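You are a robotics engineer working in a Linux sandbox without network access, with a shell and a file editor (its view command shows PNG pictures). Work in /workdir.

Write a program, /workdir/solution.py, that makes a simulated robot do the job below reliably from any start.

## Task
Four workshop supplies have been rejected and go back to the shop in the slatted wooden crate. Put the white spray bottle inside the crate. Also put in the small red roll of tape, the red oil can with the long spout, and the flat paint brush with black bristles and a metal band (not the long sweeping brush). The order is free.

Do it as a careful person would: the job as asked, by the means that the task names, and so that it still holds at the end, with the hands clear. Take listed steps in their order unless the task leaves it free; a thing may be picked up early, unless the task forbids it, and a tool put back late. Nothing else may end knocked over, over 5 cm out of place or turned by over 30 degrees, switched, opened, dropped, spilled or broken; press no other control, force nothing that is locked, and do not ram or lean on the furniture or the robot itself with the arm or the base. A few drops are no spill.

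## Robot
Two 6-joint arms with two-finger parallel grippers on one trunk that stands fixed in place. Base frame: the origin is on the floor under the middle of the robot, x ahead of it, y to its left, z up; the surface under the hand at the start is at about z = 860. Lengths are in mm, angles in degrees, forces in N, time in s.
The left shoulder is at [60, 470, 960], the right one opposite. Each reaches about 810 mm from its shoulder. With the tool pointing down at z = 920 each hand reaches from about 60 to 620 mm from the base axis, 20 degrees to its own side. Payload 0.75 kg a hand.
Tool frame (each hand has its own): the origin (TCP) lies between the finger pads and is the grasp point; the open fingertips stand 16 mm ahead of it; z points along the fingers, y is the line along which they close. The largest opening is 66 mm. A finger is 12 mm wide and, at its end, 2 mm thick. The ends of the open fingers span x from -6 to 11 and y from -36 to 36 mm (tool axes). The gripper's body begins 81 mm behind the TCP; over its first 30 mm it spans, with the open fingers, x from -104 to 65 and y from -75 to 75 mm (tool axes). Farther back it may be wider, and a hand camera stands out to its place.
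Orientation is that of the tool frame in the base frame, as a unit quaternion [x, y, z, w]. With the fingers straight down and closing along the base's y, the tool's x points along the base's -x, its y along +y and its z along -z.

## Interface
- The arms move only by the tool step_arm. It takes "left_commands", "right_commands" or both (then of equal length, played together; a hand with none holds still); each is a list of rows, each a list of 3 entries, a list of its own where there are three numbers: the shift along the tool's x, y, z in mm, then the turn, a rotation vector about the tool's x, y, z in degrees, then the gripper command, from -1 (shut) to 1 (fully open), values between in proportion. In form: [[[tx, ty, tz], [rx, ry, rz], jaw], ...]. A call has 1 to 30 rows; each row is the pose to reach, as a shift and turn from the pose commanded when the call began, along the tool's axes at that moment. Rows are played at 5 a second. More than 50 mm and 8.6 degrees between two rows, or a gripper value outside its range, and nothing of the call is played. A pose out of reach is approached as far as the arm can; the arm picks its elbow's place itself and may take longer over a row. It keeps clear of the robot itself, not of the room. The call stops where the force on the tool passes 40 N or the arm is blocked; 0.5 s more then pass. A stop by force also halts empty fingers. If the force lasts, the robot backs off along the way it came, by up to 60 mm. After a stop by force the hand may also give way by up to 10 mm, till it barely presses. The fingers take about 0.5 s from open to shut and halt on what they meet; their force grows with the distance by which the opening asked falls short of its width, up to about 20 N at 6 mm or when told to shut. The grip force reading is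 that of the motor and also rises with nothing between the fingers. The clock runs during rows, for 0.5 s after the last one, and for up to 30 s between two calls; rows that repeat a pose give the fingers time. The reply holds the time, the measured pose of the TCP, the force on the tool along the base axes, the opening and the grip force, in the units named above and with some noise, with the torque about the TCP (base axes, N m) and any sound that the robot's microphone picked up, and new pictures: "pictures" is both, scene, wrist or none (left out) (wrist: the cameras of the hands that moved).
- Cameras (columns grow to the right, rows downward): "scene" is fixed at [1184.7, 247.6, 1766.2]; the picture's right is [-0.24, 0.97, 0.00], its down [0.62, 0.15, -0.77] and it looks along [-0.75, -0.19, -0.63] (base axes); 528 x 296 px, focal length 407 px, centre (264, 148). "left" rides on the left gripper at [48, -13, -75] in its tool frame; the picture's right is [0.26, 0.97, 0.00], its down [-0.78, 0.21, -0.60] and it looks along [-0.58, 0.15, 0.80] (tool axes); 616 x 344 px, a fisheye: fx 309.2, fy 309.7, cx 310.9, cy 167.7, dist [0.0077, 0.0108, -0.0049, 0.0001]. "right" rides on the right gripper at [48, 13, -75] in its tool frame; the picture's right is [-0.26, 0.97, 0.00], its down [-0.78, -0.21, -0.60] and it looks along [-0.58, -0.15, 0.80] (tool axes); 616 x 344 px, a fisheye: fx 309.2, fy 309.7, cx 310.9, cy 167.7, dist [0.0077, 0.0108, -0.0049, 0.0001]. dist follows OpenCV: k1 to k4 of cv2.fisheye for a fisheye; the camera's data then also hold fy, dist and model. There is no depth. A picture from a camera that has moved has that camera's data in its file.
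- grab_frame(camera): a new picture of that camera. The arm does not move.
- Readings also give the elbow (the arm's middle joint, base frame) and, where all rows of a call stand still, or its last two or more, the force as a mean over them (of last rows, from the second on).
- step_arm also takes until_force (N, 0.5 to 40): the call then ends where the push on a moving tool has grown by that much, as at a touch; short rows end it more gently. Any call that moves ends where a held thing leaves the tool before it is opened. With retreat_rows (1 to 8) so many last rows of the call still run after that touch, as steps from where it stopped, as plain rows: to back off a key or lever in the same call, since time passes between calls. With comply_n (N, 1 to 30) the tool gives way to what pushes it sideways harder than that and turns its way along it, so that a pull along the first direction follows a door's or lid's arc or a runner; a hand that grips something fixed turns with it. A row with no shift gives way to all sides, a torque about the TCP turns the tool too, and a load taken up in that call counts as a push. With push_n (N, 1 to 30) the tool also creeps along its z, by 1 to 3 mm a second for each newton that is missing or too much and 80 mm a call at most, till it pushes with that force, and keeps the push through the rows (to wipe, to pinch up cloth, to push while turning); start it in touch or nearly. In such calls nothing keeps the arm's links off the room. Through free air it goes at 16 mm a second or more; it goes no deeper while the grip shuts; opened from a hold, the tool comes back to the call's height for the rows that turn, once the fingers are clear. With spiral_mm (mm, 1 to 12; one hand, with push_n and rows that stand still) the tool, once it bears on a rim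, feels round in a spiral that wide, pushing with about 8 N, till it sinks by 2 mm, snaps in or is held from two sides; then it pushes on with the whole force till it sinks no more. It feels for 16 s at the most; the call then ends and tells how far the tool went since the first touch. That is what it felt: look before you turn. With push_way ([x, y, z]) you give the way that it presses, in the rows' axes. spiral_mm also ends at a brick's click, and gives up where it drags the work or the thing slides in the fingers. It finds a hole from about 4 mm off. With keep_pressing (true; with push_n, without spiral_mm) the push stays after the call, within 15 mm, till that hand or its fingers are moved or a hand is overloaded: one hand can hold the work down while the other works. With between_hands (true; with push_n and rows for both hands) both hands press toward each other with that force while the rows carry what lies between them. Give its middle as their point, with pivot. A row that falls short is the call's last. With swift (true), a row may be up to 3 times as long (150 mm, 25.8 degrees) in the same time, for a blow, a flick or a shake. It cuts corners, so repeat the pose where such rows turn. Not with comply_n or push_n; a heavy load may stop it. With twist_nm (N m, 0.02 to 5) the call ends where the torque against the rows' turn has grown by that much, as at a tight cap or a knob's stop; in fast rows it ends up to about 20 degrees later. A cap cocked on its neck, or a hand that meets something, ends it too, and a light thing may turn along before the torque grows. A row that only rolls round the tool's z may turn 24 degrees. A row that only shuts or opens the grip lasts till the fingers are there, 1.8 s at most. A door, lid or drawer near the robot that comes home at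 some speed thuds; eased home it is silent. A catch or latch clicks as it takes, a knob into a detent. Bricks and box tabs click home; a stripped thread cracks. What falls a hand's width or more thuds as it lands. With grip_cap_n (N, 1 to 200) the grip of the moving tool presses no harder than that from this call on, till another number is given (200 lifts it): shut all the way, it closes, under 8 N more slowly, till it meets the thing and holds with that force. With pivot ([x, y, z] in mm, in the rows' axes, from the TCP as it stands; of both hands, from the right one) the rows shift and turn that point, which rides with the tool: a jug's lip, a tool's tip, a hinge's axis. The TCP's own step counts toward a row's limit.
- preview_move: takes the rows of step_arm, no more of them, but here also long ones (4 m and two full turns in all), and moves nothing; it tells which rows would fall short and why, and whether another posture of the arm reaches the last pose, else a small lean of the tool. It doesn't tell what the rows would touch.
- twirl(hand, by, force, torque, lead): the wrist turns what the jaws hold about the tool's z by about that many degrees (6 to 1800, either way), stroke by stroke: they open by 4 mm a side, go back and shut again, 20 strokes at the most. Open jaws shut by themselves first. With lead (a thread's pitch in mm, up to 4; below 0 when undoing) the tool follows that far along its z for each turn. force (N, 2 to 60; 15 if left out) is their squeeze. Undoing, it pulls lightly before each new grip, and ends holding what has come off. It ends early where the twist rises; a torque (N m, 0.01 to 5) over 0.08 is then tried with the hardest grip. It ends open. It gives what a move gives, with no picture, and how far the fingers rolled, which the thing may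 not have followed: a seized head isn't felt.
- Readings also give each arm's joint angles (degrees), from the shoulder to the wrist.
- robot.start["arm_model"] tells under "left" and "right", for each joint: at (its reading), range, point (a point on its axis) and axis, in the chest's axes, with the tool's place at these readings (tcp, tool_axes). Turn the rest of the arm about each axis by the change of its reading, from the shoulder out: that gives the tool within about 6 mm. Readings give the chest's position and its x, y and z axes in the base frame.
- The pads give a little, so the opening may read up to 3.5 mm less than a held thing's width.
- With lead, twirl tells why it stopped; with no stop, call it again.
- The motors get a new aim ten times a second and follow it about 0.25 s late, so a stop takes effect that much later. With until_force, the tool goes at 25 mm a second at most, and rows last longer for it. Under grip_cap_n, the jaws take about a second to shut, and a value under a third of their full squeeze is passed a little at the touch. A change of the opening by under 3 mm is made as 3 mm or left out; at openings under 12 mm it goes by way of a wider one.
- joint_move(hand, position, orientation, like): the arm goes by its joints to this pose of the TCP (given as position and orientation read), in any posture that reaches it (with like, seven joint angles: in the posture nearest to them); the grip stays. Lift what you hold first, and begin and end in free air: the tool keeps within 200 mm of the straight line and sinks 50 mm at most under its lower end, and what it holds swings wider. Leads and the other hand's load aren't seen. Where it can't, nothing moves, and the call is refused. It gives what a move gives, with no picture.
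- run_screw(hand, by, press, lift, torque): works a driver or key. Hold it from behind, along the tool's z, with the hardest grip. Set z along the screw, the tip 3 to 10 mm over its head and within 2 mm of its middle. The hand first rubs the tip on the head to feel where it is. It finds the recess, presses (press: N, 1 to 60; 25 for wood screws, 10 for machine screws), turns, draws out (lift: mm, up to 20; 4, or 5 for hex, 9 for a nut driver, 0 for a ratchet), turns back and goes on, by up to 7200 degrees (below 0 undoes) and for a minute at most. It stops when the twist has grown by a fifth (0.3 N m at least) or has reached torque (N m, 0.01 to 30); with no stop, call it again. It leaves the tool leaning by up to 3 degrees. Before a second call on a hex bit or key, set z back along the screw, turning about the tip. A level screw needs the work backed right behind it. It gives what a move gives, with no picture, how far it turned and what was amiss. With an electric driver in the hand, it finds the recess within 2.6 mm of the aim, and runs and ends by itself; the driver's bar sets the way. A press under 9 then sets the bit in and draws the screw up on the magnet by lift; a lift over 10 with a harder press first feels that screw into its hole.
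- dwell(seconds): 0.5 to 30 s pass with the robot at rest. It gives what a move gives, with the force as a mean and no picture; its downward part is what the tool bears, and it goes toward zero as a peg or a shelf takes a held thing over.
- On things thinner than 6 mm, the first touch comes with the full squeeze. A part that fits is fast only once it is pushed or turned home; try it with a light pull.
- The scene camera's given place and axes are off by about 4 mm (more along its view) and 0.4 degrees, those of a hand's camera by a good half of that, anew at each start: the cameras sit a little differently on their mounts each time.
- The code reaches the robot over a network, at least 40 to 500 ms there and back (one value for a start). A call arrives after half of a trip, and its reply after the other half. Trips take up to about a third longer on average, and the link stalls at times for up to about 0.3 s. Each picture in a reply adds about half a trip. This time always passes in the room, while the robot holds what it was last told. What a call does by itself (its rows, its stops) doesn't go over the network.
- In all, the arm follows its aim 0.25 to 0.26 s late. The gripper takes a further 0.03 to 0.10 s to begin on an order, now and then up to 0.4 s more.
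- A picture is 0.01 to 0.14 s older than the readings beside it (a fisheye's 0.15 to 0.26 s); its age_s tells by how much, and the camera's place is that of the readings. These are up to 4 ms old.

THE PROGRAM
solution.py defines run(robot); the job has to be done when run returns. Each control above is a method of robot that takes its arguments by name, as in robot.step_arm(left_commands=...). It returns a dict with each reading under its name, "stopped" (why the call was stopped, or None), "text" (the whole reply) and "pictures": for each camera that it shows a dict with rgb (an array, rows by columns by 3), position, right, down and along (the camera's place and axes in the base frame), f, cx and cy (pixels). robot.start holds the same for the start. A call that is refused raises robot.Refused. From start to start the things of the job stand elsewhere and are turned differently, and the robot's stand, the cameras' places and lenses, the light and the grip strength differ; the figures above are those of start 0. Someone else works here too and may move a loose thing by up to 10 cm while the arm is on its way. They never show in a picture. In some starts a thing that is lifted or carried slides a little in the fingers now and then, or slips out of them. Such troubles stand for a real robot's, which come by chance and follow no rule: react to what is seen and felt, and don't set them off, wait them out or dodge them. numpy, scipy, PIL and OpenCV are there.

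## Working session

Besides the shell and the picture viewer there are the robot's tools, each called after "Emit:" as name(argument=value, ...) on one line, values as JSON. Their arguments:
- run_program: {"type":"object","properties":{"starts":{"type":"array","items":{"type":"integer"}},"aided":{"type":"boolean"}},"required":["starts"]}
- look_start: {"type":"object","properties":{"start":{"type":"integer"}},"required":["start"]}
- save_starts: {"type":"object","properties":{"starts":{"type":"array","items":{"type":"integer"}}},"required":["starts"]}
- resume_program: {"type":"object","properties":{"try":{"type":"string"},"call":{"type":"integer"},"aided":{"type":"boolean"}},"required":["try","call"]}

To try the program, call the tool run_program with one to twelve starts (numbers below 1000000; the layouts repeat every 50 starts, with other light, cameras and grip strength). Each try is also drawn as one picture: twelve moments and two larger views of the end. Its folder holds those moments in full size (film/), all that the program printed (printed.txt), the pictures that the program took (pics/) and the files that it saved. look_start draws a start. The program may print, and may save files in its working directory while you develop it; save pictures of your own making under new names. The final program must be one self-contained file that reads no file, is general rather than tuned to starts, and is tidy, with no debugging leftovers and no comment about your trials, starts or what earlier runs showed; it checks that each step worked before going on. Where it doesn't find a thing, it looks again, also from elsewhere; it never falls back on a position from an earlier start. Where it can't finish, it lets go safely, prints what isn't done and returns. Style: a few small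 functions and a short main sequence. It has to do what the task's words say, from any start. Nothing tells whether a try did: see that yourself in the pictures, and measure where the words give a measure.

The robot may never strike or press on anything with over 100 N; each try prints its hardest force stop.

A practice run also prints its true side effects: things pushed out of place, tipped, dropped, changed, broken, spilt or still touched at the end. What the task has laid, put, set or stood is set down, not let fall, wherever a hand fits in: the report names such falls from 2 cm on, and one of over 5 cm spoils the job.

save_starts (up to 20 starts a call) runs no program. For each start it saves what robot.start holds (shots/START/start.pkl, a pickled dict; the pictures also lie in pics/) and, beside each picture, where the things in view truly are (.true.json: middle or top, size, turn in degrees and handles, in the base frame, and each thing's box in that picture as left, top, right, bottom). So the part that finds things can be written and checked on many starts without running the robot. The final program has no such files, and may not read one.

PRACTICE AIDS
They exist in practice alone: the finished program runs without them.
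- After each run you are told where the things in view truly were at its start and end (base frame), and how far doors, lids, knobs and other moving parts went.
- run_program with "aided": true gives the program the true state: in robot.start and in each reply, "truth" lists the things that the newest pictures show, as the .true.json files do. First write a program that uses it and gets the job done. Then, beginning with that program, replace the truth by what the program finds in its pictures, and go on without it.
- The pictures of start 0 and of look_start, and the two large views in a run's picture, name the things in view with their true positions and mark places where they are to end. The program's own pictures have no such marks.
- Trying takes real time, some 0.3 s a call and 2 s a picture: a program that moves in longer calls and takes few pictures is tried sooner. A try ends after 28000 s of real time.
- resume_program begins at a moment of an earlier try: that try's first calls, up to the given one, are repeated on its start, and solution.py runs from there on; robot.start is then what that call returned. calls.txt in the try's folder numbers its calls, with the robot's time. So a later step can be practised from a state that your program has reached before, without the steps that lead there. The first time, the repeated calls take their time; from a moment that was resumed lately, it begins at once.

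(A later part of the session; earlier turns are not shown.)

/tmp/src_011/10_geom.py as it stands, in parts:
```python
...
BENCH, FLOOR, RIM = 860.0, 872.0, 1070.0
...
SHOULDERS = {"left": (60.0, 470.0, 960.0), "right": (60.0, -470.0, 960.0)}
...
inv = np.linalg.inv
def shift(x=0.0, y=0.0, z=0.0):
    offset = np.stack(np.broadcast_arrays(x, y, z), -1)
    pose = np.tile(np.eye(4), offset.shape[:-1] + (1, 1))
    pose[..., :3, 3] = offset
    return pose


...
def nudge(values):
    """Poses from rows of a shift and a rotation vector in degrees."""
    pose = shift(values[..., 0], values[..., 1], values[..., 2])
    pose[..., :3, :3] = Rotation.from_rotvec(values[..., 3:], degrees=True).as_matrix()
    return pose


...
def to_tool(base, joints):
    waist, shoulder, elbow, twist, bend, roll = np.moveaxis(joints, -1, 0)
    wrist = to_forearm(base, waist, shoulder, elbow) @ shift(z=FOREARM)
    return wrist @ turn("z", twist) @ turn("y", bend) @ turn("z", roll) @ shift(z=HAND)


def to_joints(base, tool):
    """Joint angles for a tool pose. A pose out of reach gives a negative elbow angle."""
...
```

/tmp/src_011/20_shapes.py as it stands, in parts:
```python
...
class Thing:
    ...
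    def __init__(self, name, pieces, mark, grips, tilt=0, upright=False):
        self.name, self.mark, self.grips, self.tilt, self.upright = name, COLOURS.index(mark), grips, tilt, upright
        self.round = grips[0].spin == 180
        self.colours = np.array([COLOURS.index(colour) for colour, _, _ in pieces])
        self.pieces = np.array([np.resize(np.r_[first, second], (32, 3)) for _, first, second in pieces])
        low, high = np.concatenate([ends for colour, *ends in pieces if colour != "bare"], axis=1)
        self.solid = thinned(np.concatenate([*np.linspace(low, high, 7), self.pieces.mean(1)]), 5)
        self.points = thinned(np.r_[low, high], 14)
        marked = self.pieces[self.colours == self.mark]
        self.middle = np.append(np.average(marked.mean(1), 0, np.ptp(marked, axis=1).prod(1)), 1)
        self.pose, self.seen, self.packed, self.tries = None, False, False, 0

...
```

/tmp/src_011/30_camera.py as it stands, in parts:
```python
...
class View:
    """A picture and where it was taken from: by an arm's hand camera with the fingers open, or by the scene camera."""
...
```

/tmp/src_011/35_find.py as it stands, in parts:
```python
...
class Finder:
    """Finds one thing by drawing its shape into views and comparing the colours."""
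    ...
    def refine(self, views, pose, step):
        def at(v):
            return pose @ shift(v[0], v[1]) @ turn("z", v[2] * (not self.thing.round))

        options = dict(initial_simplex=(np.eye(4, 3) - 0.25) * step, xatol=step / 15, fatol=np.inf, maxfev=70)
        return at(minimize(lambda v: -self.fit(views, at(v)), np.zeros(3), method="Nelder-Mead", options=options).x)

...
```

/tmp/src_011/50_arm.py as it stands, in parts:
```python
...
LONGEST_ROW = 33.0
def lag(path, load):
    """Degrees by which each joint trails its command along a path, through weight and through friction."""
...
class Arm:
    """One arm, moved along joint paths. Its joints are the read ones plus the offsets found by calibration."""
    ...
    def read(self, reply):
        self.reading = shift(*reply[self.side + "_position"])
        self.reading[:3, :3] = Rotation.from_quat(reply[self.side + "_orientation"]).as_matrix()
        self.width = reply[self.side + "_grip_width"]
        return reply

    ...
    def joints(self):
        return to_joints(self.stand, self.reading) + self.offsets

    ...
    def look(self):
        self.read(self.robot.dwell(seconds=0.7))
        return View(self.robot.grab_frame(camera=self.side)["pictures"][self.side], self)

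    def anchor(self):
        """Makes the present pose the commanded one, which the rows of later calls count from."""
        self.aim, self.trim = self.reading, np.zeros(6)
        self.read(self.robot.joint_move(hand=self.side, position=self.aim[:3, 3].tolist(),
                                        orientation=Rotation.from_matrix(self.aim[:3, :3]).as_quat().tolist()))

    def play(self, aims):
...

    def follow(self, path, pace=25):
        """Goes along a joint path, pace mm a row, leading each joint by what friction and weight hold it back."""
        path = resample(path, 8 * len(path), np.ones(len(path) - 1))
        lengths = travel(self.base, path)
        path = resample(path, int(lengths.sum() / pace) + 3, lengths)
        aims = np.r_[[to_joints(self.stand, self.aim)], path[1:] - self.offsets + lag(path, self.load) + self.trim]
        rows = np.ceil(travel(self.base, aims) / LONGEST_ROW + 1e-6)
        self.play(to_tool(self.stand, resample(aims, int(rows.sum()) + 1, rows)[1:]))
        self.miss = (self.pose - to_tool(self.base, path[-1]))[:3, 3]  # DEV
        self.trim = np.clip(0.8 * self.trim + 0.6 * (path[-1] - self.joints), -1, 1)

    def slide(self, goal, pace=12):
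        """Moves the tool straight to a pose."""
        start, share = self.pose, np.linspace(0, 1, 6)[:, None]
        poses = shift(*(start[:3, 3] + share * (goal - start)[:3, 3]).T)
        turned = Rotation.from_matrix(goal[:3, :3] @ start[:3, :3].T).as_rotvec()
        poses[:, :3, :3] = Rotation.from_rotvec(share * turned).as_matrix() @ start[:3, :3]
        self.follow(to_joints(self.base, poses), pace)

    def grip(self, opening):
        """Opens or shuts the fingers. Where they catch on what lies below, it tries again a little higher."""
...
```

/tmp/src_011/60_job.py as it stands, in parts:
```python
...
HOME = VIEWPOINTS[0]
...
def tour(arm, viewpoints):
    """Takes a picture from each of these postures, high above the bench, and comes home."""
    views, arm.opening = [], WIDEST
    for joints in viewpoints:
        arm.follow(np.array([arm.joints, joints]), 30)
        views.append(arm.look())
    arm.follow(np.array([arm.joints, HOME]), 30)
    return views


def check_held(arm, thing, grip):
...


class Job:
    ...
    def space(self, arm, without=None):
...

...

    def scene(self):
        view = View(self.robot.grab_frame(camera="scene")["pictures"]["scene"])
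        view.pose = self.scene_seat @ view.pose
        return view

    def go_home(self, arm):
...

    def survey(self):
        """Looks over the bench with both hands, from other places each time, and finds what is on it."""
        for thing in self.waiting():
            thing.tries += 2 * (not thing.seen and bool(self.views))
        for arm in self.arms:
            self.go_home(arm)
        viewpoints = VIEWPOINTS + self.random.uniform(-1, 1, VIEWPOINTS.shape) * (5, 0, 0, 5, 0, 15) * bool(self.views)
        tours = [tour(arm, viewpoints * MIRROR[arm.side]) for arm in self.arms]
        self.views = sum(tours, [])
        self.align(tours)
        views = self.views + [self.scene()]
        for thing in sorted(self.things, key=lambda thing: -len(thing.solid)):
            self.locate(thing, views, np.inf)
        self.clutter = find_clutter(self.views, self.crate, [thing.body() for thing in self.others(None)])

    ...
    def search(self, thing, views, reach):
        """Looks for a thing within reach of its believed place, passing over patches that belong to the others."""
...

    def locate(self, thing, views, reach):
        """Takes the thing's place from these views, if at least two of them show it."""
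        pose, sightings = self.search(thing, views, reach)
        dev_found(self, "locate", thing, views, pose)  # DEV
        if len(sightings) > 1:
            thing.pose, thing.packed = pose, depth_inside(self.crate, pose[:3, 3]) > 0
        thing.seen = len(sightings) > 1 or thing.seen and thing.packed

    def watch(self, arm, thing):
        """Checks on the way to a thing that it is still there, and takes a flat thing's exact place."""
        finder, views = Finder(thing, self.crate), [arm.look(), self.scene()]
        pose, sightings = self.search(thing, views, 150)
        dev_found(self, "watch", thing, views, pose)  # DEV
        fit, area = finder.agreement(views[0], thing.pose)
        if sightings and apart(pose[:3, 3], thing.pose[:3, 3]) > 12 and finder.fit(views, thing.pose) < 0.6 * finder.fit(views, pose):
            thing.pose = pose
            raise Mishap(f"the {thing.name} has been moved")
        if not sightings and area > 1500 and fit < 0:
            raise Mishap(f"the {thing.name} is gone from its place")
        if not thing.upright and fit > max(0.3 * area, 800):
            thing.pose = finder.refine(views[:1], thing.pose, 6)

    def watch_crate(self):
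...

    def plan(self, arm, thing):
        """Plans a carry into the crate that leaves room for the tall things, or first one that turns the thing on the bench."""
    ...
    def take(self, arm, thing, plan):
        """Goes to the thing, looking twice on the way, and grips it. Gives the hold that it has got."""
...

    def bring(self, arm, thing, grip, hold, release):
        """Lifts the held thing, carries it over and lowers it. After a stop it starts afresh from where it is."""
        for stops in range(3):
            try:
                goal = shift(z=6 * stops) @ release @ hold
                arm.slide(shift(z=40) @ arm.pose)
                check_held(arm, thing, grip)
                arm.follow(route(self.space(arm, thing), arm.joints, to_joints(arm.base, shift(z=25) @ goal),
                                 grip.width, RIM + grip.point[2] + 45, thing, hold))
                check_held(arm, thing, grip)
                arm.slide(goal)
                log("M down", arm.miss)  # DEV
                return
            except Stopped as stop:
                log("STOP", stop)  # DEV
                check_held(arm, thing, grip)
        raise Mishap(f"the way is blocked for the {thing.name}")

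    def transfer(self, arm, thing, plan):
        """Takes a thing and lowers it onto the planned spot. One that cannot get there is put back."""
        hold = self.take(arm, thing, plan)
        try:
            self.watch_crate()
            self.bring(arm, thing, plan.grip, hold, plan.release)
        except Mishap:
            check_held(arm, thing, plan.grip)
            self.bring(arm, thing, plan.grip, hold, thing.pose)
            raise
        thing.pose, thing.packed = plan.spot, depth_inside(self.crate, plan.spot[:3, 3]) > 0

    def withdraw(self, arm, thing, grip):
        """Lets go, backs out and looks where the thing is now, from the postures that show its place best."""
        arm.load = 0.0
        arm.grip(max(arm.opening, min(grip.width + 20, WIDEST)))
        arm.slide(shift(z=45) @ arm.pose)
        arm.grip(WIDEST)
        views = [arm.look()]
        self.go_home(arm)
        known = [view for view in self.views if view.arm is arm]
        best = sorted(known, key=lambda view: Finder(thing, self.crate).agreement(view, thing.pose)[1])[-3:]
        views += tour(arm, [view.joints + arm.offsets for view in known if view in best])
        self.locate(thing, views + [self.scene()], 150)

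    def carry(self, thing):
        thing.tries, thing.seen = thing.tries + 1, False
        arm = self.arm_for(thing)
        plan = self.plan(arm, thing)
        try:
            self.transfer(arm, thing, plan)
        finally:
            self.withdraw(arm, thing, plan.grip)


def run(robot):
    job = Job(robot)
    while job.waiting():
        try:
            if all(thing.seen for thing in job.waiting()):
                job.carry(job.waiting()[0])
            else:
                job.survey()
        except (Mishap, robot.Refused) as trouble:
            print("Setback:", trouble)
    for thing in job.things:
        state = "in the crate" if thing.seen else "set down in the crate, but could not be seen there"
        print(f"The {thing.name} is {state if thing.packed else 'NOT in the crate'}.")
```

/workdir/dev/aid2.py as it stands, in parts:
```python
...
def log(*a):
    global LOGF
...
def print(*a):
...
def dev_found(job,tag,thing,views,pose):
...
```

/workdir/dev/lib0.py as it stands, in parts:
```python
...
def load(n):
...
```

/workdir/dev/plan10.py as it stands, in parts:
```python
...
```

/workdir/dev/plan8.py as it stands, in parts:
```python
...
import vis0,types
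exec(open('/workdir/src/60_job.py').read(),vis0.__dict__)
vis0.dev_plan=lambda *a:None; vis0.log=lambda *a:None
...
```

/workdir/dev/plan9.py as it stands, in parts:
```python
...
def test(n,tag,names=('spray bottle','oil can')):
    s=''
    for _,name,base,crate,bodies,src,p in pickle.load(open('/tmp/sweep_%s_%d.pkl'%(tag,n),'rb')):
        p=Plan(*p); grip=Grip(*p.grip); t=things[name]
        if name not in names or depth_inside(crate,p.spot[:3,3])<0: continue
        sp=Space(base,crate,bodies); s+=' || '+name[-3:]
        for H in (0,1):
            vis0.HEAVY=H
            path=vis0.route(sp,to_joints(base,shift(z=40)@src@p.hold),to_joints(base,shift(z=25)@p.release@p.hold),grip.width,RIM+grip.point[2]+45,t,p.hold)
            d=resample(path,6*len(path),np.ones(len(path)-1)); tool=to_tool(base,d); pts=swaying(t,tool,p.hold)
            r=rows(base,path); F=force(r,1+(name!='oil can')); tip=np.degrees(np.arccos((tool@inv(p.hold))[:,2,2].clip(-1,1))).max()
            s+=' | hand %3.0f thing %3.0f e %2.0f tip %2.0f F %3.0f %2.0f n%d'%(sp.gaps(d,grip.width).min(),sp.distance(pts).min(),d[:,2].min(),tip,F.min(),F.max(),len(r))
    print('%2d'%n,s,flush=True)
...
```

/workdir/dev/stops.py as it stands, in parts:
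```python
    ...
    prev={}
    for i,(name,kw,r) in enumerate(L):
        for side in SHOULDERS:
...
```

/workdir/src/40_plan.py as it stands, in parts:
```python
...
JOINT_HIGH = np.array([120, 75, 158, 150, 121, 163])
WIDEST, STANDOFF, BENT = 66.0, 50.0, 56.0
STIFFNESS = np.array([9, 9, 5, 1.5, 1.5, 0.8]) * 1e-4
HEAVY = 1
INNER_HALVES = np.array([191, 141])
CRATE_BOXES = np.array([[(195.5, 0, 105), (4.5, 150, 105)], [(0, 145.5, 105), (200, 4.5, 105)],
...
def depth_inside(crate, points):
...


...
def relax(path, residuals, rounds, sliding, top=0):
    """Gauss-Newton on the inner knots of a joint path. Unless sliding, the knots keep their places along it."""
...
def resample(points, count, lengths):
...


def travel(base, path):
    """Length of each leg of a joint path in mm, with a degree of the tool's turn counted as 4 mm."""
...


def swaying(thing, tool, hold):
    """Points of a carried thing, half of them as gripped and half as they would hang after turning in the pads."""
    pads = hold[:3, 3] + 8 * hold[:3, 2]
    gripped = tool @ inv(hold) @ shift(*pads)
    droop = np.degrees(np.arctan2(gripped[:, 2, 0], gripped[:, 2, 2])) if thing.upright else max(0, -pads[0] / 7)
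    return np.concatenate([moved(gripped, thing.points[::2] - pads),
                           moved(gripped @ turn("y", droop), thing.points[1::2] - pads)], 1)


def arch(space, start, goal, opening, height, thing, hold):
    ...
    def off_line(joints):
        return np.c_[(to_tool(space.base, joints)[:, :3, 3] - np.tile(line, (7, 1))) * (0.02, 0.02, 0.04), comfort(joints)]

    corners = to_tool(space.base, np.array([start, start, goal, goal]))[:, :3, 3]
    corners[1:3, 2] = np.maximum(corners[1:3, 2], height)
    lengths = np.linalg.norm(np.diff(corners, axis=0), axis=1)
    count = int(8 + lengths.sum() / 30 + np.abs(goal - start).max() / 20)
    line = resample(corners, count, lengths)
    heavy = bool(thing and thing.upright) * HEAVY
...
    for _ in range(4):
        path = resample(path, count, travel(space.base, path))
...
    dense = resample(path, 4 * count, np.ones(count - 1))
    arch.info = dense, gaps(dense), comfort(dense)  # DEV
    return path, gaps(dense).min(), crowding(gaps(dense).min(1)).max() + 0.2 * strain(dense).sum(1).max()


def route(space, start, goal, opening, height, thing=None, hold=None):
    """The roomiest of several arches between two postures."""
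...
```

```bash
cd /workdir/dev && sed -i 's/for i,(name,kw,r) in enumerate(L):/for i,(name,kw,r) in enumerate(l[-3:] if len(l)>=3 and isinstance(l[-3],str) else ("",{},{}) for l in L):/' stops.py; OMP_NUM_THREADS=1 python stops.py 006 007 009 010 011
```

```text
006_start5 84 right row 13 / 19 w 23.8 s,e: [[33, 28], [32, 32], [30, 36], [28, 40]] now [35.9 31.9] f [-18.3 -19.  -22.3] : the force on the tool passed its limit
007_start10 99 right row 14 / 20 w 32.5 s,e: [[36, 34], [34, 38], [34, 42], [33, 45]] now [39.8 35.2] f [-23.  -18.8 -20.6] : the force on the tool passed its limit
007_start4 97 right row 5 / 5 w 0.0 s,e: [[-15, 104], [-15, 103], [-14, 101], [-14, 100]] now [-13.5 101.1] f [1.1 0.9 3.7]  the held thing left the tool; the comma
007_start4 109 right row 5 / 5 w 0.0 s,e: [[-17, 105], [-16, 104], [-16, 102], [-16, 101]] now [-15.2 102.6] f [2.5 2.  3.6]  the held thing left the tool; the comma
007_start7 62 left row 1 / 3 w 46.0 s,e: [[6, 126], [6, 126]] now [  5.7 125.9] f [ 5.6 -4.7  4.3] the force on the tool passed its limit a
007_start7 75 left row 1 / 3 w 45.6 s,e: [[5, 127], [5, 127]] now [  4.7 126.8] f [-1.1 -1.4 -0.1] the force on the tool passed its limit a
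007_start7 88 left row 1 / 3 w 45.0 s,e: [[3, 128], [3, 128]] now [  3.7 127.8] f [ 3.7 -4.4  1.6] the force on the tool passed its limit a
007_start9 81 left row 5 / 5 w 65.9 s,e: [[1, 113], [2, 113], [3, 113], [5, 113]] now [  1.7 112.4] f [ 3.6 -1.3  1.8] the force on the tool passed its limit a
007_start9 92 left row 5 / 5 w 65.9 s,e: [[8, 107], [9, 106], [10, 106], [11, 106]] now [  8.8 105.4] f [ 4.3 -4.6  4. ] the force on the tool passed its limit a
010_start11 83 left row 5 / 5 w 0.0 s,e: [[-2, 128], [-3, 127], [-4, 126], [-5, 125]] now [ -4.2 126.2] f [-1.4  0.2  0.3] the held thing left the tool; the comman
010_start11 172 left row 1 / 3 w 40.5 s,e: [[1, 130], [1, 130]] now [  1.4 129.9] f [2.2 0.5 0.2] the force on the tool passed its limit a
010_start11 316 left row 6 / 6 w 0.0 s,e: [[4, 110], [3, 109], [3, 108], [2, 107]] now [  3.5 107.7] f [ 1.   2.4 -1. ] the held thing left the tool; the comman
011_start12 189 left row 11 / 20 w 0.0 s,e: [[7, 71], [8, 66], [9, 62], [10, 59]] now [ 7.  63.2] f [ 6.7 -1.7  8.9]  the held thing left the tool; the comma
011_start12 287 right row 9 / 14 w 23.6 s,e: [[23, 43], [21, 50], [18, 60], [16, 68]] now [27.2 47.7] f [-12.4 -15.5 -17. ]  the force on the tool passed its limit 
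011_start12 289 right row 4 / 14 w 23.9 s,e: [[28, 33], [25, 36], [22, 45], [20, 53]] now [31.1 34.9] f [-17.6 -19.7 -26.3]  the force on the tool passed its limit 
011_start12 291 right row 5 / 20 w 23.9 s,e: [[38, 14], [37, 17], [38, 21], [36, 24]] now [43.1 14.8] f [-2.4 -1.5 -4.1]  the force on the tool passed its limit 
011_start12 292 right row 4 / 4 w 23.9 s,e: [[48, 2], [46, 5], [44, 7], [42, 10]] now [44.2 14. ] f [ 0.6  0.3 -0.4]  the force on the tool passed its limit 
011_start12 293 right row 4 / 4 w 23.9 s,e: [[49, 2], [47, 5], [45, 8], [43, 10]] now [48.4 12.7] f [ 9.8 11.3  3. ]  the force on the tool passed its limit 
011_start12 294 right row 4 / 4 w 23.9 s,e: [[52, 3], [50, 5], [48, 7], [46, 10]] now [47.7 14.5] f [-17.2 -21.6 -20.6]  the force on the tool passed its limit 
011_start34 296 right row 4 / 4 w 23.8 s,e: [[38, 44], [36, 45], [36, 47], [35, 49]] now [38.5 47.2] f [-20.3 -13.  -12.6]  the force on the tool passed its limit 
011_start34 297 right row 6 / 6 w 23.8 s,e: [[38, 42], [38, 40], [38, 37], [39, 35]] now [40.  35.1] f [-1.4 -1.2 -3.7]  the force on the tool passed its limit 
011_start34 298 right row 3 / 6 w 23.8 s,e: [[40, 35], [40, 33], [39, 31], [40, 28]] now [40.5 32.7] f [ 1.2 -0.4 -2.4]  the force on the tool passed its limit 
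011_start34 299 right row 5 / 6 w 23.8 s,e: [[40, 28], [41, 25], [43, 20], [45, 15]] now [41.  26.6] f [ 1.3  0.2 -1.4]  the force on the tool passed its limit 
011_start34 300 right row 3 / 6 w 23.8 s,e: [[41, 27], [41, 24], [41, 21], [43, 17]] now [41.2 26.1] f [3.5 1.7 2. ]  the force on the tool passed its limit 
011_start34 301 right row 3 / 6 w 23.8 s,e: [[41, 26], [41, 23], [41, 21], [43, 16]] now [41.9 24.8] f [ 2.4  1.  -1.6]  the force on the tool passed its limit 
```

```bash
cd /workdir && sed -n '280,290p' runs/011_start12/calls.txt | cut -c1-150; grep -n '#28[3-9]' runs/011_start12/log.txt | cut -c1-150; cat > dev/e6.py <<'E'
from vis0 import *
_,L=pickle.load(open('/workdir/runs/011_start12/log.pkl','rb')); B=shift(*SHOULDERS['right'])
def P(r): p=shift(*r['right_position']); p[:3,:3]=Rotation.from_quat(r['right_orientation']).as_matrix(); return p
for i in (285,286):
    rows=L[i][1]['right_commands']; print(np.c_[to_joints(B,P(L[i-1][2])@nudge(np.array([a+b for a,b,_ in rows]))),(P(L[i-1][2])@nudge(np.array([a+b for a,b,_ in rows])))[:,:3,3]])
pickle.dump(L[286][1]['right_commands'],open('/tmp/rows287.pkl','wb'))
E
cd dev; python e6.py
```

```text
280 583.8 s grab_frame
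281 585.9 s step_arm
282 587.4 s step_arm
283 589.4 s step_arm
284 589.8 s grab_frame
285 592.0 s step_arm
286 598.9 s step_arm
287 601.4 s step_arm
288 603.3 s step_arm
289 606.6 s step_arm
290 608.4 s step_arm
334:   #283 step_arm right 3 t 589.4 p [ 434.8 -339.7 1108.7] f [-1.4 -1.8  6.5] w 23.9 32.5  
335:   #284 grab_frame {'camera': 'scene'}
337:   #285 step_arm right 5 t 592.0 p [ 437.8 -341.5 1142.3] f [  4.    2.5 -15.8] w 23.9 33.0  
340:   #286 step_arm right 20 t 598.9 p [ 359.1  -45.7 1384.4] f [ -4.8  -7.6 -11.9] w 23.6 33.8  
342:   #287 step_arm right 14 t 601.4 p [ 417.8   18.6 1227.8] f [-12.4 -15.5 -17. ] w 23.6 32.6 stopped in row 9 (right hand): the force on the tool 
345:   #288 step_arm right 5 t 603.3 p [ 412.    16.3 1287.3] f [-16.9 -20.5 -27.2] w 23.9 33.1  
348:   #289 step_arm right 14 t 606.6 p [ 418.6   22.1 1260.5] f [-17.6 -19.7 -26.3] w 23.9 32.6 stopped in row 4 (right hand): the force on the tool 
[[  -5.1    0.    92.5   61.5   70.6  -85.6  435.8 -337.3 1159.9]
 [  -4.    -1.1   90.4   61.1   72.5  -83.3  426.2 -327.9 1177.7]
 [  -1.5   -0.9   85.7   57.6   73.2  -77.5  424.7 -317.6 1196.5]
 [   1.     0.8   81.1   55.2   73.1  -71.7  431.3 -306.1 1208.5]
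 [   3.5    0.9   76.7   53.1   73.   -66.3  429.7 -294.2 1230.5]
 [   5.9    1.1   72.4   51.    73.4  -61.   425.1 -282.2 1251.5]
 [   8.4    1.3   68.1   48.8   73.9  -55.7  419.  -270.6 1272.1]
 [  11.1    1.6   63.8   46.2   74.4  -50.3  411.5 -259.5 1292.3]
 [  13.9    1.9   59.4   43.5   75.2  -44.9  402.2 -248.6 1311.8]
 [  16.9    2.2   54.9   40.5   76.1  -39.7  391.1 -237.8 1330.5]
 [  20.2    2.7   50.5   37.5   77.1  -34.7  378.7 -226.3 1348. ]
 [  24.1    3.5   46.2   34.3   77.9  -29.9  365.5 -212.8 1363.5]
 [  28.5    4.7   42.1   31.    78.2  -25.4  353.2 -196.2 1376.1]
 [  33.3    6.3   38.6   27.5   76.5  -21.5  345.7 -175.2 1388. ]
 [  37.8    8.2   36.1   24.1   74.7  -18.4  340.7 -152.5 1391.8]
 [  41.5   10.2   34.8   21.3   71.8  -16.1  340.9 -129.5 1391.7]
 [  44.2   12.3   34.2   19.1   68.2  -14.6  345.2 -107.6 1389.7]
 [  46.1   14.4   33.9   17.6   64.2  -13.6  352.7  -87.1 1386.4]
 [  47.4   16.5   33.7   16.6   60.   -13.2  362.4  -67.8 1381.5]
 [  48.3   18.7   33.9   16.2   55.9  -13.2  372.7  -49.  1373.2]]
[[  51.4   21.4   31.9   11.7   54.7  -11.6  371.1  -27.3 1365.8]
 [  50.9   23.1   32.9   11.    52.5  -12.   387.4  -18.4 1347.7]
 [  51.1   24.5   34.1   10.7   51.7  -12.2  395.    -9.1 1327.9]
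 [  50.9   25.8   35.2   10.5   51.3  -12.3  403.5   -3.  1307.4]
 [  50.3   26.6   37.5   12.5   49.8  -14.4  410.1    3.6 1286.6]
 [  49.3   23.    42.5   18.2   46.4  -20.4  401.1   -4.7 1297.7]
 [  48.1   20.8   50.5   25.8   41.3  -28.9  399.3   -4.9 1278.3]
 [  47.3   17.9   60.    35.    34.1  -39.1  398.1   -8.2 1258.4]
 [  47.7   16.2   67.8   42.2   28.1  -46.9  394.8   -8.6 1234.1]
 [  48.1   14.1   72.3   43.9   24.5  -49.2  390.2  -15.1 1227.3]
 [  48.1   11.4   76.5   41.8   26.4  -49.6  377.2  -27.  1210.7]
 [  47.5   11.2   77.7   41.4   29.9  -50.   372.2  -31.5 1193.7]
 [  47.2   11.    78.9   40.9   33.4  -50.5  364.4  -35.6 1177.8]
 [  46.8   10.8   80.1   40.5   36.9  -50.9  356.1  -40.6 1162.4]]
```

```bash
cd /workdir && python - <<'E'
import pickle
rows=pickle.load(open('/tmp/rows287.pkl','rb'))
src=''.join(open('/tmp/src_011/'+f).read() for f in ('10_geom.py','20_shapes.py','30_camera.py','35_find.py','40_plan.py','50_arm.py'))
src+='''
ROWS=%r
def run(robot):
    np.set_printoptions(precision=1,suppress=True,linewidth=200)
    arm=Arm.__new__(Arm); arm.robot,arm.side=robot,'right'; arm.base=arm.stand=shift(*SHOULDERS['right']); arm.offsets=np.zeros(6); arm.opening=0
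    arm.read(robot.start); arm.anchor(); A=shift(z=10)@arm.aim
    Q=to_joints(arm.stand,A@nudge(np.array([[0]*6]+[a+b for a,b,_ in ROWS[:11]],float)))
    def go(q,k):
        d=resample(q,int((len(q)-1)*k)+1,np.ones(len(q)-1))[1:]; P=to_tool(arm.stand,d)
        for first in range(0,len(P),30):
            steps=inv(arm.aim)@P[first:first+30]
            rows=[[s[:3,3].tolist(),Rotation.from_matrix(s[:3,:3]).as_rotvec(degrees=True).tolist(),-1] for s in steps]
            r=arm.read(robot.step_arm(right_commands=rows)); arm.aim=arm.aim@steps[-1]
            print('  k',k,'t',r['time'],arm.joints[1:3],np.array(r['right_force']),round(float(np.linalg.norm(r['right_force']))),r['stopped'])
            if r['stopped']: arm.aim=arm.reading; return False
        return True
    def back():
        for _ in range(4):
            i=np.abs(Q-arm.joints).sum(1).argmin()
            if go(np.r_[[to_joints(arm.stand,arm.aim)],Q[:max(i,1)][::-1]],2.7): return
    for k in (2.7,2,1.4,1):
        print('down',k); go(Q,k); print('up'); back()
    print('static')
    for i in range(len(Q)-1): go(np.array([to_joints(arm.stand,arm.aim),Q[i+1]]),3)
'''%rows
open('solution.py','w').write(src)
E
```

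```text
(no output)
```

Emit:
resume_program(try="011_start12", call=286)

```text
start 12: the program ran to its end; ended at 647 s after 20 calls; force stops 9, the hardest at 40 N; side effects: spray is still touched; picture: runs/012_start12/film.png
truly, at the start (base frame, mm): spray bottle middle [438.0, -326.0, 995.0], turned -114.0 degrees; wooden crate middle [513.0, 34.0, 965.0], turned -4.0 degrees; insulating tape middle [325.0, -362.0, 869.0], turned 110.0 degrees; oil can middle [438.0, 257.0, 953.0], turned -4.0 degrees; paint brush middle [331.0, 445.0, 868.0], turned 103.0 degrees; spray bottle trigger middle [453.0, -292.0, 1085.0], turned to -0.0 degrees (shut 0.0, open 20.0); hex bolt middle [532.0, -388.0, 888.0], turned -163.0 degrees; hex nut middle [588.0, -382.0, 864.0], turned 180.0 degrees; 9/16 inch spanner middle [615.0, 445.0, 864.0], turned -172.0 degrees; pine test block middle [585.0, 650.0, 879.0], turned -177.0 degrees
truly, at the end (base frame, mm): spray bottle middle [397.0, 1.0, 1051.0], turned -110.0 degrees; wooden crate middle [513.0, 34.0, 965.0], turned -4.0 degrees; insulating tape middle [445.0, -12.0, 881.0], turned 119.0 degrees; oil can middle [573.0, -3.0, 965.0], turned 149.0 degrees; paint brush middle [498.0, 98.0, 880.0], turned 8.0 degrees; spray bottle trigger middle [406.0, 33.0, 1142.0], turned to -0.0 degrees (shut 0.0, open 20.0)
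truly, parts that move: spray bottle trigger turns from 0 (shut) to 20 (open) degrees: -0 at the start, -0 to -0 on the way, -0 at the end; hanger wheel turns from 0 (shut) to 360 (open) degrees: 0 at the start, 0 to 0 on the way, 0 at the end
down 2.7
  k 2.7 t 604.4 [28.8 42.2] [-15.2 -19.  -21.9] 33 stopped in row 19 (right hand): the force on the tool passed its limit at 40 N (the readings are from after the stop); the commanded pose is now the measured one
up
  k 2.7 t 608.5 [25.  23.4] [  3.6   6.1 -11.9] 14 None
down 2
  k 2 t 612.1 [27.5 41.5] [-14.6 -17.5 -22.1] 32 stopped in row 15 (right hand): the force on the tool passed its limit at 40 N (the readings are from after the stop); the commanded pose is now the measured one
up
  k 2.7 t 616.2 [24.4 24.5] [  2.9   6.7 -12.5] 14 None
down 1.4
  k 1.4 t 619.1 [26.9 45.2] [-15.1 -17.5 -21.1] 31 stopped in row 11 (right hand): the force on the tool passed its limit at 40 N (the readings are from after the stop); the commanded pose is now the measured one
up
  k 2.7 t 623.6 [24.4 24.4] [  3.3   6.2 -12.9] 15 None
down 1
  k 1 t 626.0 [27.3 44.2] [-14.3 -16.3 -20.7] 30 stopped in row 9 (right hand): the force on the tool passed its limit at 40 N (the readings are from after the stop); the commanded pose is now the measured one
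up
  k 2.7 t 630.5 [25.3 22.4] [ 8.7 12.  -3.5] 15 None
static
  k 3 t 632.0 [25.3 24.8] [9.1 9.6 7. ] 15 None
  k 3 t 633.4 [25.4 26.3] [-1.8 -3.6 -4.3] 6 None
  k 3 t 634.8 [27.  27.1] [ -6.4  -7.3 -12. ] 15 None
  k 3 t 636.3 [27.9 28.8] [0.1 2.9 2.1] 4 None
  k 3 t 637.7 [28.3 31.9] [1.2 2.3 2.1] 3 None
  k 3 t 639.8 [28.6 37.6] [-2.3 -3.2 -5.7] 7 stopped in row 3 (right hand): the force on the tool passed its limit at 40 N (the readings are from after the stop); the commanded pose is now the measured one
  k 3 t 641.3 [28.8 44.6] [-15.7 -18.4 -21.4] 32 stopped in row 3 (right hand): the force on the tool passed its limit at 40 N (the readings are from after the stop); the commanded pose is now the measured one
  k 3 t 642.7 [29.  50.8] [-14.3 -15.8 -18.1] 28 stopped in row 3 (right hand): the force on the tool passed its limit at 40 N (the readings are from after the stop); the commanded pose is now the measured one
  k 3 t 644.1 [28.1 57.3] [-11.7 -12.8  -9.8] 20 stopped in row 3 (right hand): the force on the tool passed its limit at 40 N (the readings are from after the stop); the commanded pose is now the measured one
  k 3 t 645.7 [23.1 66.6] [-13.2 -12.9  -9.6] 21 stopped in row 3 (right hand): the force on the tool passed its limit at 40 N (the readings are from after the stop); the commanded pose is now the measured one
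  k 3 t 647.2 [14.8 74.5] [14.7 16.3 -0.3] 22 None
```

```bash
cd /workdir && cat > dev/f6.py <<'E'
from vis0 import *
R=[]
for d in sorted(glob.glob('/workdir/runs/0[01][01679]*')):
    try: L=pickle.load(open(d+'/log.pkl','rb'))
    except Exception: continue
    if isinstance(L,tuple): L=L[1]
    prev={}
    for i,(name,kw,r) in enumerate(L):
        for side in SHOULDERS:
            if side+'_force' not in r: continue
            F=np.array(r[side+'_force'])
            if name=='step_arm' and side+'_commands' in kw and side in prev:
                R.append((np.linalg.norm(F-prev[side]),np.linalg.norm(F),np.linalg.norm(prev[side]),bool(r['stopped']),r[side+'_grip_width'],int(d.split('/')[-1][:3]),int(d.split('start')[-1]),i+1))
            prev[side]=F
R=np.array(R); print(len(R)); ok=R[R[:,3]==0]
print(ok[np.argsort(-ok[:,0])[:15]]); print(ok[np.argsort(-ok[:,1])[:10]]); print(R[R[:,3]==1])
E
cd dev; OMP_NUM_THREADS=1 python f6.py
```

```text
2623
[[ 71.4  33.6  38.9   0.   23.9   6.   13.   84. ]
 [ 65.   32.5  33.    0.   58.5  11.    0.  190. ]
 [ 64.7  30.9  34.1   0.   59.1   6.    2.   68. ]
 [ 63.1  35.5  27.7   0.   27.6   6.    5.   69. ]
 [ 61.   31.9  29.6   0.   39.4   6.   13.   55. ]
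 [ 60.9  30.7  30.4   0.   65.7  10.   11.  508. ]
 [ 60.5  32.   29.2   0.   66.   10.   25.  469. ]
 [ 59.1  29.3  29.9   0.   66.   10.   25.  217. ]
 [ 58.5  35.6  23.7   0.   59.   10.   25.  331. ]
 [ 58.5  30.3  28.3   0.   66.   10.   25.   27. ]
 [ 58.3  29.8  28.7   0.   66.   11.   27.  135. ]
 [ 58.2  29.7  28.7   0.   66.   10.   25.  148. ]
 [ 58.   29.2  29.1   0.   66.   10.   25.  182. ]
 [ 57.9  28.2  29.9   0.   66.   10.   25.  564. ]
 [ 57.6  29.3  28.5   0.   65.8  10.   25.  512. ]]
[[ 14.2  38.9  34.5   0.   23.8   6.   13.   82. ]
 [ 12.2  38.   26.1   0.   23.9  11.   12.  288. ]
 [ 21.9  37.2  17.5   0.   23.8  11.   34.  294. ]
 [ 14.6  37.   22.8   0.   23.8   6.    2.   81. ]
 [ 10.9  36.7  28.    0.   32.5   7.   10.   97. ]
 [  2.2  36.   34.1   0.   23.8   7.    6.  100. ]
 [ 32.5  35.9   4.9   0.   39.5  11.    0.  188. ]
 [ 45.5  35.7  10.    0.   39.   10.   25.  329. ]
 [ 58.5  35.6  23.7   0.   59.   10.   25.  331. ]
 [ 28.3  35.5   8.6   0.   49.1   7.    7.   61. ]]
[[ 45.9  34.5  11.5   1.   23.8   6.    5.   84. ]
 [  9.8  36.1  36.7   1.   32.5   7.   10.   99. ]
 [  5.1   4.    4.6   1.    0.    7.    4.   97. ]
 [  7.7   4.8   5.6   1.    0.    7.    4.  109. ]
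 [ 35.    8.5  35.5   1.   46.    7.    7.   62. ]
 [ 30.5   1.8  29.8   1.   45.6   7.    7.   75. ]
 [ 32.2   6.   29.5   1.   45.    7.    7.   88. ]
 [ 34.2   4.2  32.3   1.   65.9   7.    9.   81. ]
 [ 30.7   7.5  28.3   1.   65.9   7.    9.   92. ]
 [ 17.    1.4  17.5   1.    0.   10.   11.   83. ]
 [  9.5   2.3   9.9   1.   40.5  10.   11.  172. ]
 [  7.1   2.8   7.    1.    0.   10.   11.  316. ]
 [ 23.1  11.3  13.4   1.    0.   11.   12.  189. ]
 [ 12.1  26.1  14.9   1.   23.6  11.   12.  287. ]
 [  1.4  37.3  38.    1.   23.9  11.   12.  289. ]
 [ 17.3   5.   22.2   1.   23.9  11.   12.  291. ]
 [  5.1   0.8   5.    1.   23.9  11.   12.  292. ]
 [ 14.7  15.3   0.8   1.   23.9  11.   12.  293. ]
 [ 48.7  34.4  15.3   1.   23.9  11.   12.  294. ]
 [ 28.   27.2   2.6   1.   23.8  11.   34.  296. ]
 [ 24.    4.1  27.2   1.   23.8  11.   34.  297. ]
 [  3.    2.7   4.1   1.   23.8  11.   34.  298. ]
 [  1.2   1.9   2.7   1.   23.8  11.   34.  299. ]
 [  4.3   4.4   1.9   1.   23.8  11.   34.  300. ]
 [  3.8   3.1   4.4   1.   23.8  11.   34.  301. ]]
```

```bash
cd /workdir && python - <<'E'
s=open('src/40_plan.py').read()
s=s.replace("66.0, 50.0, 56.0","66.0, 50.0, 60.0")
s=s.replace("""off_line, 25, True)
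""","""off_line, 25, True)
    path = relax(path, off_line, 12 * heavy, True, path[:, 2].argmin())
""")
s=s.replace("""        path = resample(path, count, travel(space.base, path))
""","""        path = resample(path, count, travel(space.base, path))
        path[1:-1] = (path[:-2] + 2 * path[1:-1] + path[2:]) / 4
""")
open('src/40_plan.py','w').write(s)
s=open('dev/plan9.py').read()
s=s.replace("for H in (0,1):","for H in (1,):")
open('dev/plan9.py','w').write(s)
E
cd dev; export OMP_NUM_THREADS=1; python plan10.py can0 tle13 | cut -c1-70; (python plan9.py a 0 1 2 3 4 5 8 11 12 > /tmp/a1.txt 2>&1 &) ; time python plan9.py a 13 15 17 20 21 25 29 34 35 38 > /tmp/a2.txt 2>&1; sleep 3; cat /tmp/a1.txt /tmp/a2.txt
```

```text
0 oil can
[[ -45   -4  117   30   27  -41  367  230 1009    0    0   65]
 [ -43   -3  110   32   33  -44  393  238 1038    1  -11   87]
 [ -41    1  104   33   39  -47  421  244 1052    1  -12   94]
 [ -40    6   95   34   44  -51  452  247 1064    0  -13   98]
 [ -38   12   86   36   50  -55  485  248 1073    0  -14   99]
 [ -37   20   76   38   56  -60  520  247 1076    0  -15   99]
 [ -37   27   66   39   62  -63  544  242 1069    1  -17   95]
 [ -39   31   54   39   73  -62  548  235 1110    0  -20   88]
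 [ -40   30   46   39   80  -59  533  230 1157    1   -6   84]
 [ -43   30   39   39   85  -54  516  220 1193    1   -8   75]
 [ -45   30   34   38   87  -48  500  201 1222    2   -9   69]
 [ -48   30   32   36   85  -43  488  173 1237    3   -9   64]
 [ -49   29   31   33   82  -39  479  148 1243    4   -8   64]
 [ -51   29   31   30   80  -35  467  126 1247    4   -8   67]
 [ -52   29   31   26   78  -30  453  105 1249    4   -8   68]
 [ -53   28   30   21   77  -25  436   85 1250    3   -8   70]
 [ -54   28   30   16   77  -19  418   67 1252    2   -8   72]
 [ -55   28   30   11   77  -13  401   53 1253    2   -8   75]
 [ -55   28   30   10   77  -12  398   53 1256    2   -8   79]
 [ -54   27   29    6   77   -7  393   50 1260    2   -8   83]
 [ -52   27   29    0   74    0  389   42 1270    4   -8   93]
 [ -52   27   29   -4   68    4  391   29 1292   11   -8  118]
 [ -52   30   29   -1   71    1  405   23 1248    5    5   81]
 [ -52   34   29    2   68   -3  425    7 1214    3    4   71]
 [ -53   38   30    5   65   -6  442  -10 1179    2    4   73]
 [ -53   42   30    8   62  -11  458  -22 1143    1    4   80]
 [ -53   46   30   12   59  -16  477  -31 1109    2    3   91]
 [ -53   49   30   17   54  -22  500  -39 1080    4    3   98]
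 [ -52   52   31   21   48  -27  526  -41 1066    8    3   66]
 [ -50   54   31   23   45  -29  551  -31 1046    9    2   51]
 [ -50   56   32   21   52  -30  544  -14 1006    0    4   20]]
13 spray bottle
[[  30  -27  114   17   35  -19  329 -277 1150    0    0   92]
 [  28  -24  106   16   38  -18  348 -278 1182    1  -14   92]
 [  27  -20   99   15   41  -17  370 -278 1201    0  -15   95]
 [  25  -14   92   14   44  -16  396 -277 1222    0  -16   95]
 [  24   -9   84   13   47  -15  423 -274 1241    0  -17   94]
 [  23   -3   75   12   50  -14  450 -271 1258    0  -18   92]
 [  22    3   66   11   53  -13  478 -266 1272    1  -20   88]
 [  22    8   59   10   56  -11  501 -259 1275    2  -23   82]
 [  23    8   52    9   61  -10  484 -258 1310    1   -9   80]
 [  24    8   48    9   66   -9  465 -255 1333    0  -10   77]
 [  27    7   43    8   70   -8  444 -248 1352    0  -11   75]
 [  29    7   40    8   73   -7  423 -239 1368    0  -12   75]
 [  32    7   37    8   76   -6  400 -227 1380    1  -13   74]
 [  36    7   35    7   78   -6  375 -212 1391    1  -13   76]
 [  40    6   33    7   79   -5  350 -196 1400    2  -14   80]
 [  45    6   31    6   79   -4  318 -177 1418    4  -14   98]
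 [  47   11   31    6   74   -5  345 -135 1396    4    5   75]
 [  48   14   31    6   68   -5  363 -106 1387    7    4   63]
 [  49   17   32    6   62   -5  379  -78 1376    9    4   58]
 [  49   20   32    6   59   -5  392  -58 1359    9    3   48]
 [  49   23   32    5   57   -5  411  -44 1334    7    3   49]
 [  49   26   33    4   57   -4  424  -34 1307    5    2   58]
 [  50   27   33   -1   57    1  434  -28 1289    3    2   66]
 [  51   28   33   -8   56    9  447  -32 1282    3    2   57]
 [  50   29   34  -13   55   15  467  -43 1279    4    2   50]
 [  49   30   34  -15   56   19  481  -50 1266    4    2   47]
 [  48   31   34  -18   54   23  501  -61 1260    5    2   40]
 [  45   33   36  -18   52   23  528  -67 1229    3    3   33]
 [  43   34   37  -18   47   22  550  -72 1224    5    2   29]
 [  41   38   39  -19   42   22  577  -71 1180    3    2   25]
 [  39   38   43  -13   40   15  587  -80 1147    0    2   21]]
 0  || can | hand  13 thing  20 e 29 tip 11 F -22  2 n51 || tle | hand  59 thing  21 e 32 tip  6 F -14  4 n42
 1  || can | hand  10 thing  20 e 28 tip 10 F -19  1 n52 || tle | hand  79 thing  31 e 33 tip 10 F -23 16 n44
 2  || can | hand  20 thing   5 e 32 tip  8 F -26  5 n41 || tle | hand  61 thing  40 e 36 tip  7 F -33 15 n37
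 3  || can | hand  40 thing  30 e 34 tip  5 F -11  7 n41 || tle | hand  60 thing  12 e 33 tip 12 F -21 19 n42
 4  || can | hand  21 thing  12 e 30 tip 18 F -18  5 n51 || tle | hand  75 thing  31 e 36 tip 10 F -31 18 n36
 5  || can | hand  25 thing  23 e 33 tip  7 F -19  4 n49 || tle | hand  56 thing  20 e 30 tip 13 F -22  3 n48
 8  || can | hand  37 thing  21 e 31 tip  5 F -19  3 n46 || tle | hand  85 thing  53 e 35 tip  7 F -22 17 n37
11  || can | hand  30 thing  23 e 34 tip  6 F -22  4 n44 || tle | hand  57 thing  31 e 37 tip  8 F -23  4 n41
12  || can | hand  51 thing  33 e 38 tip  6 F -19  5 n37 || tle | hand  59 thing  19 e 32 tip 13 F -33 19 n37
13  || can | hand  24 thing  25 e 31 tip  7 F -26  4 n43 || tle | hand  57 thing  21 e 31 tip  9 F -35  3 n43
15  || can | hand  35 thing  10 e 32 tip 14 F -19  8 n72 || tle | hand  56 thing  34 e 31 tip 11 F -21  3 n44
17  || can | hand   2 thing  21 e 29 tip 19 F -20  4 n42 || tle | hand  68 thing  27 e 33 tip  8 F -16 19 n43
20  || can | hand  24 thing  21 e 53 tip  7 F -19  5 n40 || tle | hand  63 thing  41 e 33 tip  8 F -15 17 n38
21  || can | hand  59 thing  30 e 49 tip  6 F -18  4 n45 || tle | hand  60 thing  13 e 32 tip 13 F -30 19 n39
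25  || can | hand   2 thing  20 e 29 tip 19 F -28  6 n44 || tle | hand  64 thing  23 e 37 tip 11 F -19 17 n40
29  || can | hand  24 thing  27 e 31 tip  7 F -29  5 n42 || tle | hand  59 thing  21 e 33 tip  6 F -34  5 n40
34  || can | hand  10 thing  22 e 30 tip 19 F -20  5 n46 || tle | hand  56 thing  12 e 34 tip 10 F -32 18 n35
35  || can | hand  58 thing  27 e 37 tip  6 F -26  5 n38 || tle | hand  68 thing  19 e 29 tip 24 F -31  6 n49
38  || can | hand  25 thing  19 e 31 tip 14 F -19  9 n49 || tle | hand  58 thing  28 e 31 tip 12 F -36  5 n37
real	1m3.977s
user	1m0.279s
sys	0m3.081s
```

```bash
cd /workdir && python - <<'E'
s=open('src/40_plan.py').read()
s=s.replace("HEAVY = 1\n","").replace("bool(thing and thing.upright) * HEAVY","bool(thing and thing.upright)")
s=s.replace('''def swaying(''','''def raised(base, pose, height):
    """The posture with the tool so much higher, and just so much nearer that the shoulder turns back."""
    low = to_joints(base, pose)
    nearer = -np.arange(height / 3)
    highs = to_joints(base, shift(nearer * np.cos(np.radians(low[0])), nearer * np.sin(np.radians(low[0])), height) @ pose)
    return highs[np.argmax((highs[:, 1] < low[1] - 0.6) | (highs[:, 2] > BENT))]


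def swaying(''')
open('src/40_plan.py','w').write(s)

s=open('src/50_arm.py').read()
old=s[s.index('    def follow('):s.index('    def slide(')]
new='''    def lead(self, path):
        """Plays a path's knots as rows, leading each joint by what friction and weight hold it back."""
        aims = np.r_[[to_joints(self.stand, self.aim)], path[1:] - self.offsets + lag(path, self.load) + self.trim]
        rows = np.ceil(travel(self.base, aims) / LONGEST_ROW + 1e-6)
        self.play(to_tool(self.stand, resample(aims, int(rows.sum()) + 1, rows)[1:]))
        self.miss = (self.pose - to_tool(self.base, path[-1]))[:3, 3]  # DEV
        self.trim = np.clip(0.8 * self.trim + 0.6 * (path[-1] - self.joints), -1, 1)

    def follow(self, path, pace=25, tries=5):
        """Goes along a joint path from its point nearest to the arm, pace mm a row, and takes it up again after a stop."""
        path = resample(np.array(path), 8 * len(path), np.ones(len(path) - 1))
        lengths = travel(self.base, path)
        path = resample(path, int(lengths.sum() / pace) + 3, lengths)
        for left in reversed(range(tries)):
            try:
                return self.lead(path[np.abs(path[:-1] - self.joints).sum(1).argmin():])
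            except Stopped:
                if not left or self.width < 4:
                    raise
                if travel(self.base, np.array([self.joints, path[-1]])) < 16:
                    return

'''
s=s.replace(old,new).replace("self.follow(to_joints(self.base, poses), pace)","self.follow(to_joints(self.base, poses), 12, 1)").replace("def slide(self, goal, pace=12):","def slide(self, goal):")
s=s.replace('"""Moves the tool straight to a pose."""','"""Moves the tool slowly and straight to a pose, giving up at the first stop."""')
open('src/50_arm.py','w').write(s)

s=open('src/20_shapes.py').read()
s=s.replace("self.pose, self.seen, self.packed, self.tries = None, False, False, 0","self.pose, self.seen, self.packed, self.tries, self.skew = None, False, False, 0, np.eye(4)")
open('src/20_shapes.py','w').write(s)

s=open('src/60_job.py').read()
s=s.replace("arm.follow(np.array([arm.joints, joints]), 30)","arm.follow([arm.joints, joints], 30)").replace("arm.follow(np.array([arm.joints, HOME]), 30)","arm.follow([arm.joints, HOME], 30)")
s=s.replace('''    def scene(self):
        view = View(self.robot.grab_frame(camera="scene")["pictures"]["scene"])
        view.pose = self.scene_seat @ view.pose
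''','''    def scene(self, skew=np.eye(4)):
        view = View(self.robot.grab_frame(camera="scene")["pictures"]["scene"])
        view.pose = skew @ self.scene_seat @ view.pose
''')
s=s.replace('''        views = self.views + [self.scene()]
        for thing in sorted(self.things, key=lambda thing: -len(thing.solid)):
            self.locate(thing, views, np.inf)''','''        scene = self.scene()
        for thing in sorted(self.things, key=lambda thing: -len(thing.solid)):
            self.locate(thing, self.views, scene, np.inf)''')
old=s[s.index('    def locate('):s.index('    def watch(')]
new='''    def locate(self, thing, views, scene, reach):
        """Takes the thing's place from the views, if at least two show it, and notes how far off the scene camera has it."""
        finder = Finder(thing, self.crate)
        pose, sightings = self.search(thing, views + [scene], reach)
        dev_found(self, "locate", thing, views + [scene], pose)  # DEV
        thing.seen = len(sightings) > 1 or thing.seen and thing.packed
        if len(sightings) > 1:
            thing.pose, thing.packed = pose, depth_inside(self.crate, pose[:3, 3]) > 0
            seeming = finder.refine([scene], pose, 8)
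            if finder.sightings([scene], seeming):
                thing.skew = shift(*np.clip((pose - seeming)[:3, 3], -20, 20))
                log("skew", thing.skew[:2, 3])  # DEV

'''
s=s.replace(old,new)
s=s.replace("[arm.look(), self.scene()]","[arm.look(), self.scene(thing.skew)]")
old=s[s.index('    def bring('):s.index('    def withdraw(')]
new='''    def bring(self, arm, thing, plan, hold):
        """Lifts the held thing, carries it over and lowers it onto its spot. Where the way is blocked, it puts it back."""
        start, goal = arm.joints, to_joints(arm.base, plan.release @ hold)
        path = route(self.space(arm, thing), raised(arm.base, arm.pose, 40), raised(arm.base, plan.release @ hold, 25),
                     plan.grip.width, RIM + plan.grip.point[2] + 45, thing, hold)
        top = path[1:-1, 2].argmin() + 1
        try:
            for leg, pace in (([start, path[0]], 12), (path[:top + 1], 25), (path[top:], 25), ([path[-1], goal], 12)):
                arm.follow(leg, pace)
                log("M leg", arm.miss, arm.joints[1:3])  # DEV
                check_held(arm, thing, plan.grip)
        except Stopped:
            check_held(arm, thing, plan.grip)
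            arm.follow([*path[::-1], start], 15, 12)
            raise
        thing.pose, thing.packed = plan.spot, depth_inside(self.crate, plan.spot[:3, 3]) > 0

'''
s=s.replace(old,new)
s=s.replace("        arm.slide(shift(z=45) @ arm.pose)\n","        arm.follow([arm.joints, raised(arm.base, arm.pose, 45)], 12)\n")
s=s.replace("self.locate(thing, views + [self.scene()], 150)","self.locate(thing, views, self.scene(), 150)")
s=s.replace('''            self.transfer(arm, thing, plan)
        finally:''','''            hold = self.take(arm, thing, plan)
            self.watch_crate()
            self.bring(arm, thing, plan, hold)
        finally:''')
s=s.replace('''            print("Setback:", trouble)
''','''            print("Setback:", trouble)
    for arm in job.arms:
        with suppress(Mishap, robot.Refused):
            job.go_home(arm)
''')
open('src/60_job.py','w').write(s)
E
sed -i 's/vis0.HEAVY=H/pass/' dev/plan9.py; dev/mk.sh; sed -n '/def arch/,/^def route/p' src/40_plan.py
```

```text
def arch(space, start, goal, opening, height, thing, hold):
    """A joint path that goes up to this height, over and down, eased away from obstacles, and its narrowest gap."""
    def comfort(joints):
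        if not thing:
            return 0.3 * strain(joints)
        tipping = (to_tool(space.base, joints) @ inv(hold))[:, 2, :2]
        return np.c_[0.3 * strain(joints), tipping * ((1.0, 2.0) if thing.upright else (0.5, 0.4))]

    def gaps(joints):
        tool = to_tool(space.base, joints)
        found = [space.gaps(joints, opening), tool[:, 2, 3] - BENCH - 30]
        if thing:
            points = swaying(thing, tool, hold)
            found += [space.distance(points), points[..., 2].min(1) - BENCH - 15]
        return np.column_stack(found)

    def off_line(joints):
        return np.c_[(to_tool(space.base, joints)[:, :3, 3] - np.tile(line, (7, 1))) * (0.02, 0.02, 0.04), comfort(joints)]

    corners = to_tool(space.base, np.array([start, start, goal, goal]))[:, :3, 3]
    corners[1:3, 2] = np.maximum(corners[1:3, 2], height)
    lengths = np.linalg.norm(np.diff(corners, axis=0), axis=1)
    count = int(8 + lengths.sum() / 30 + np.abs(goal - start).max() / 20)
    line = resample(corners, count, lengths)
    heavy = bool(thing and thing.upright)
    path = relax(np.linspace(start, goal, count), off_line, 25, True)
    path = relax(path, off_line, 12 * heavy, True, path[:, 2].argmin())
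    for _ in range(4):
        path = resample(path, count, travel(space.base, path))
        path[1:-1] = (path[:-2] + 2 * path[1:-1] + path[2:]) / 4
        path = relax(path, lambda joints: np.c_[np.sqrt(crowding(gaps(joints))), comfort(joints)], 8, False, heavy * path[:, 2].argmin())
    dense = resample(path, 4 * count, np.ones(count - 1))
    arch.info = dense, gaps(dense), comfort(dense)  # DEV
    return path, gaps(dense).min(), crowding(gaps(dense).min(1)).max() + 0.2 * strain(dense).sum(1).max()


def route(space, start, goal, opening, height, thing=None, hold=None):
```

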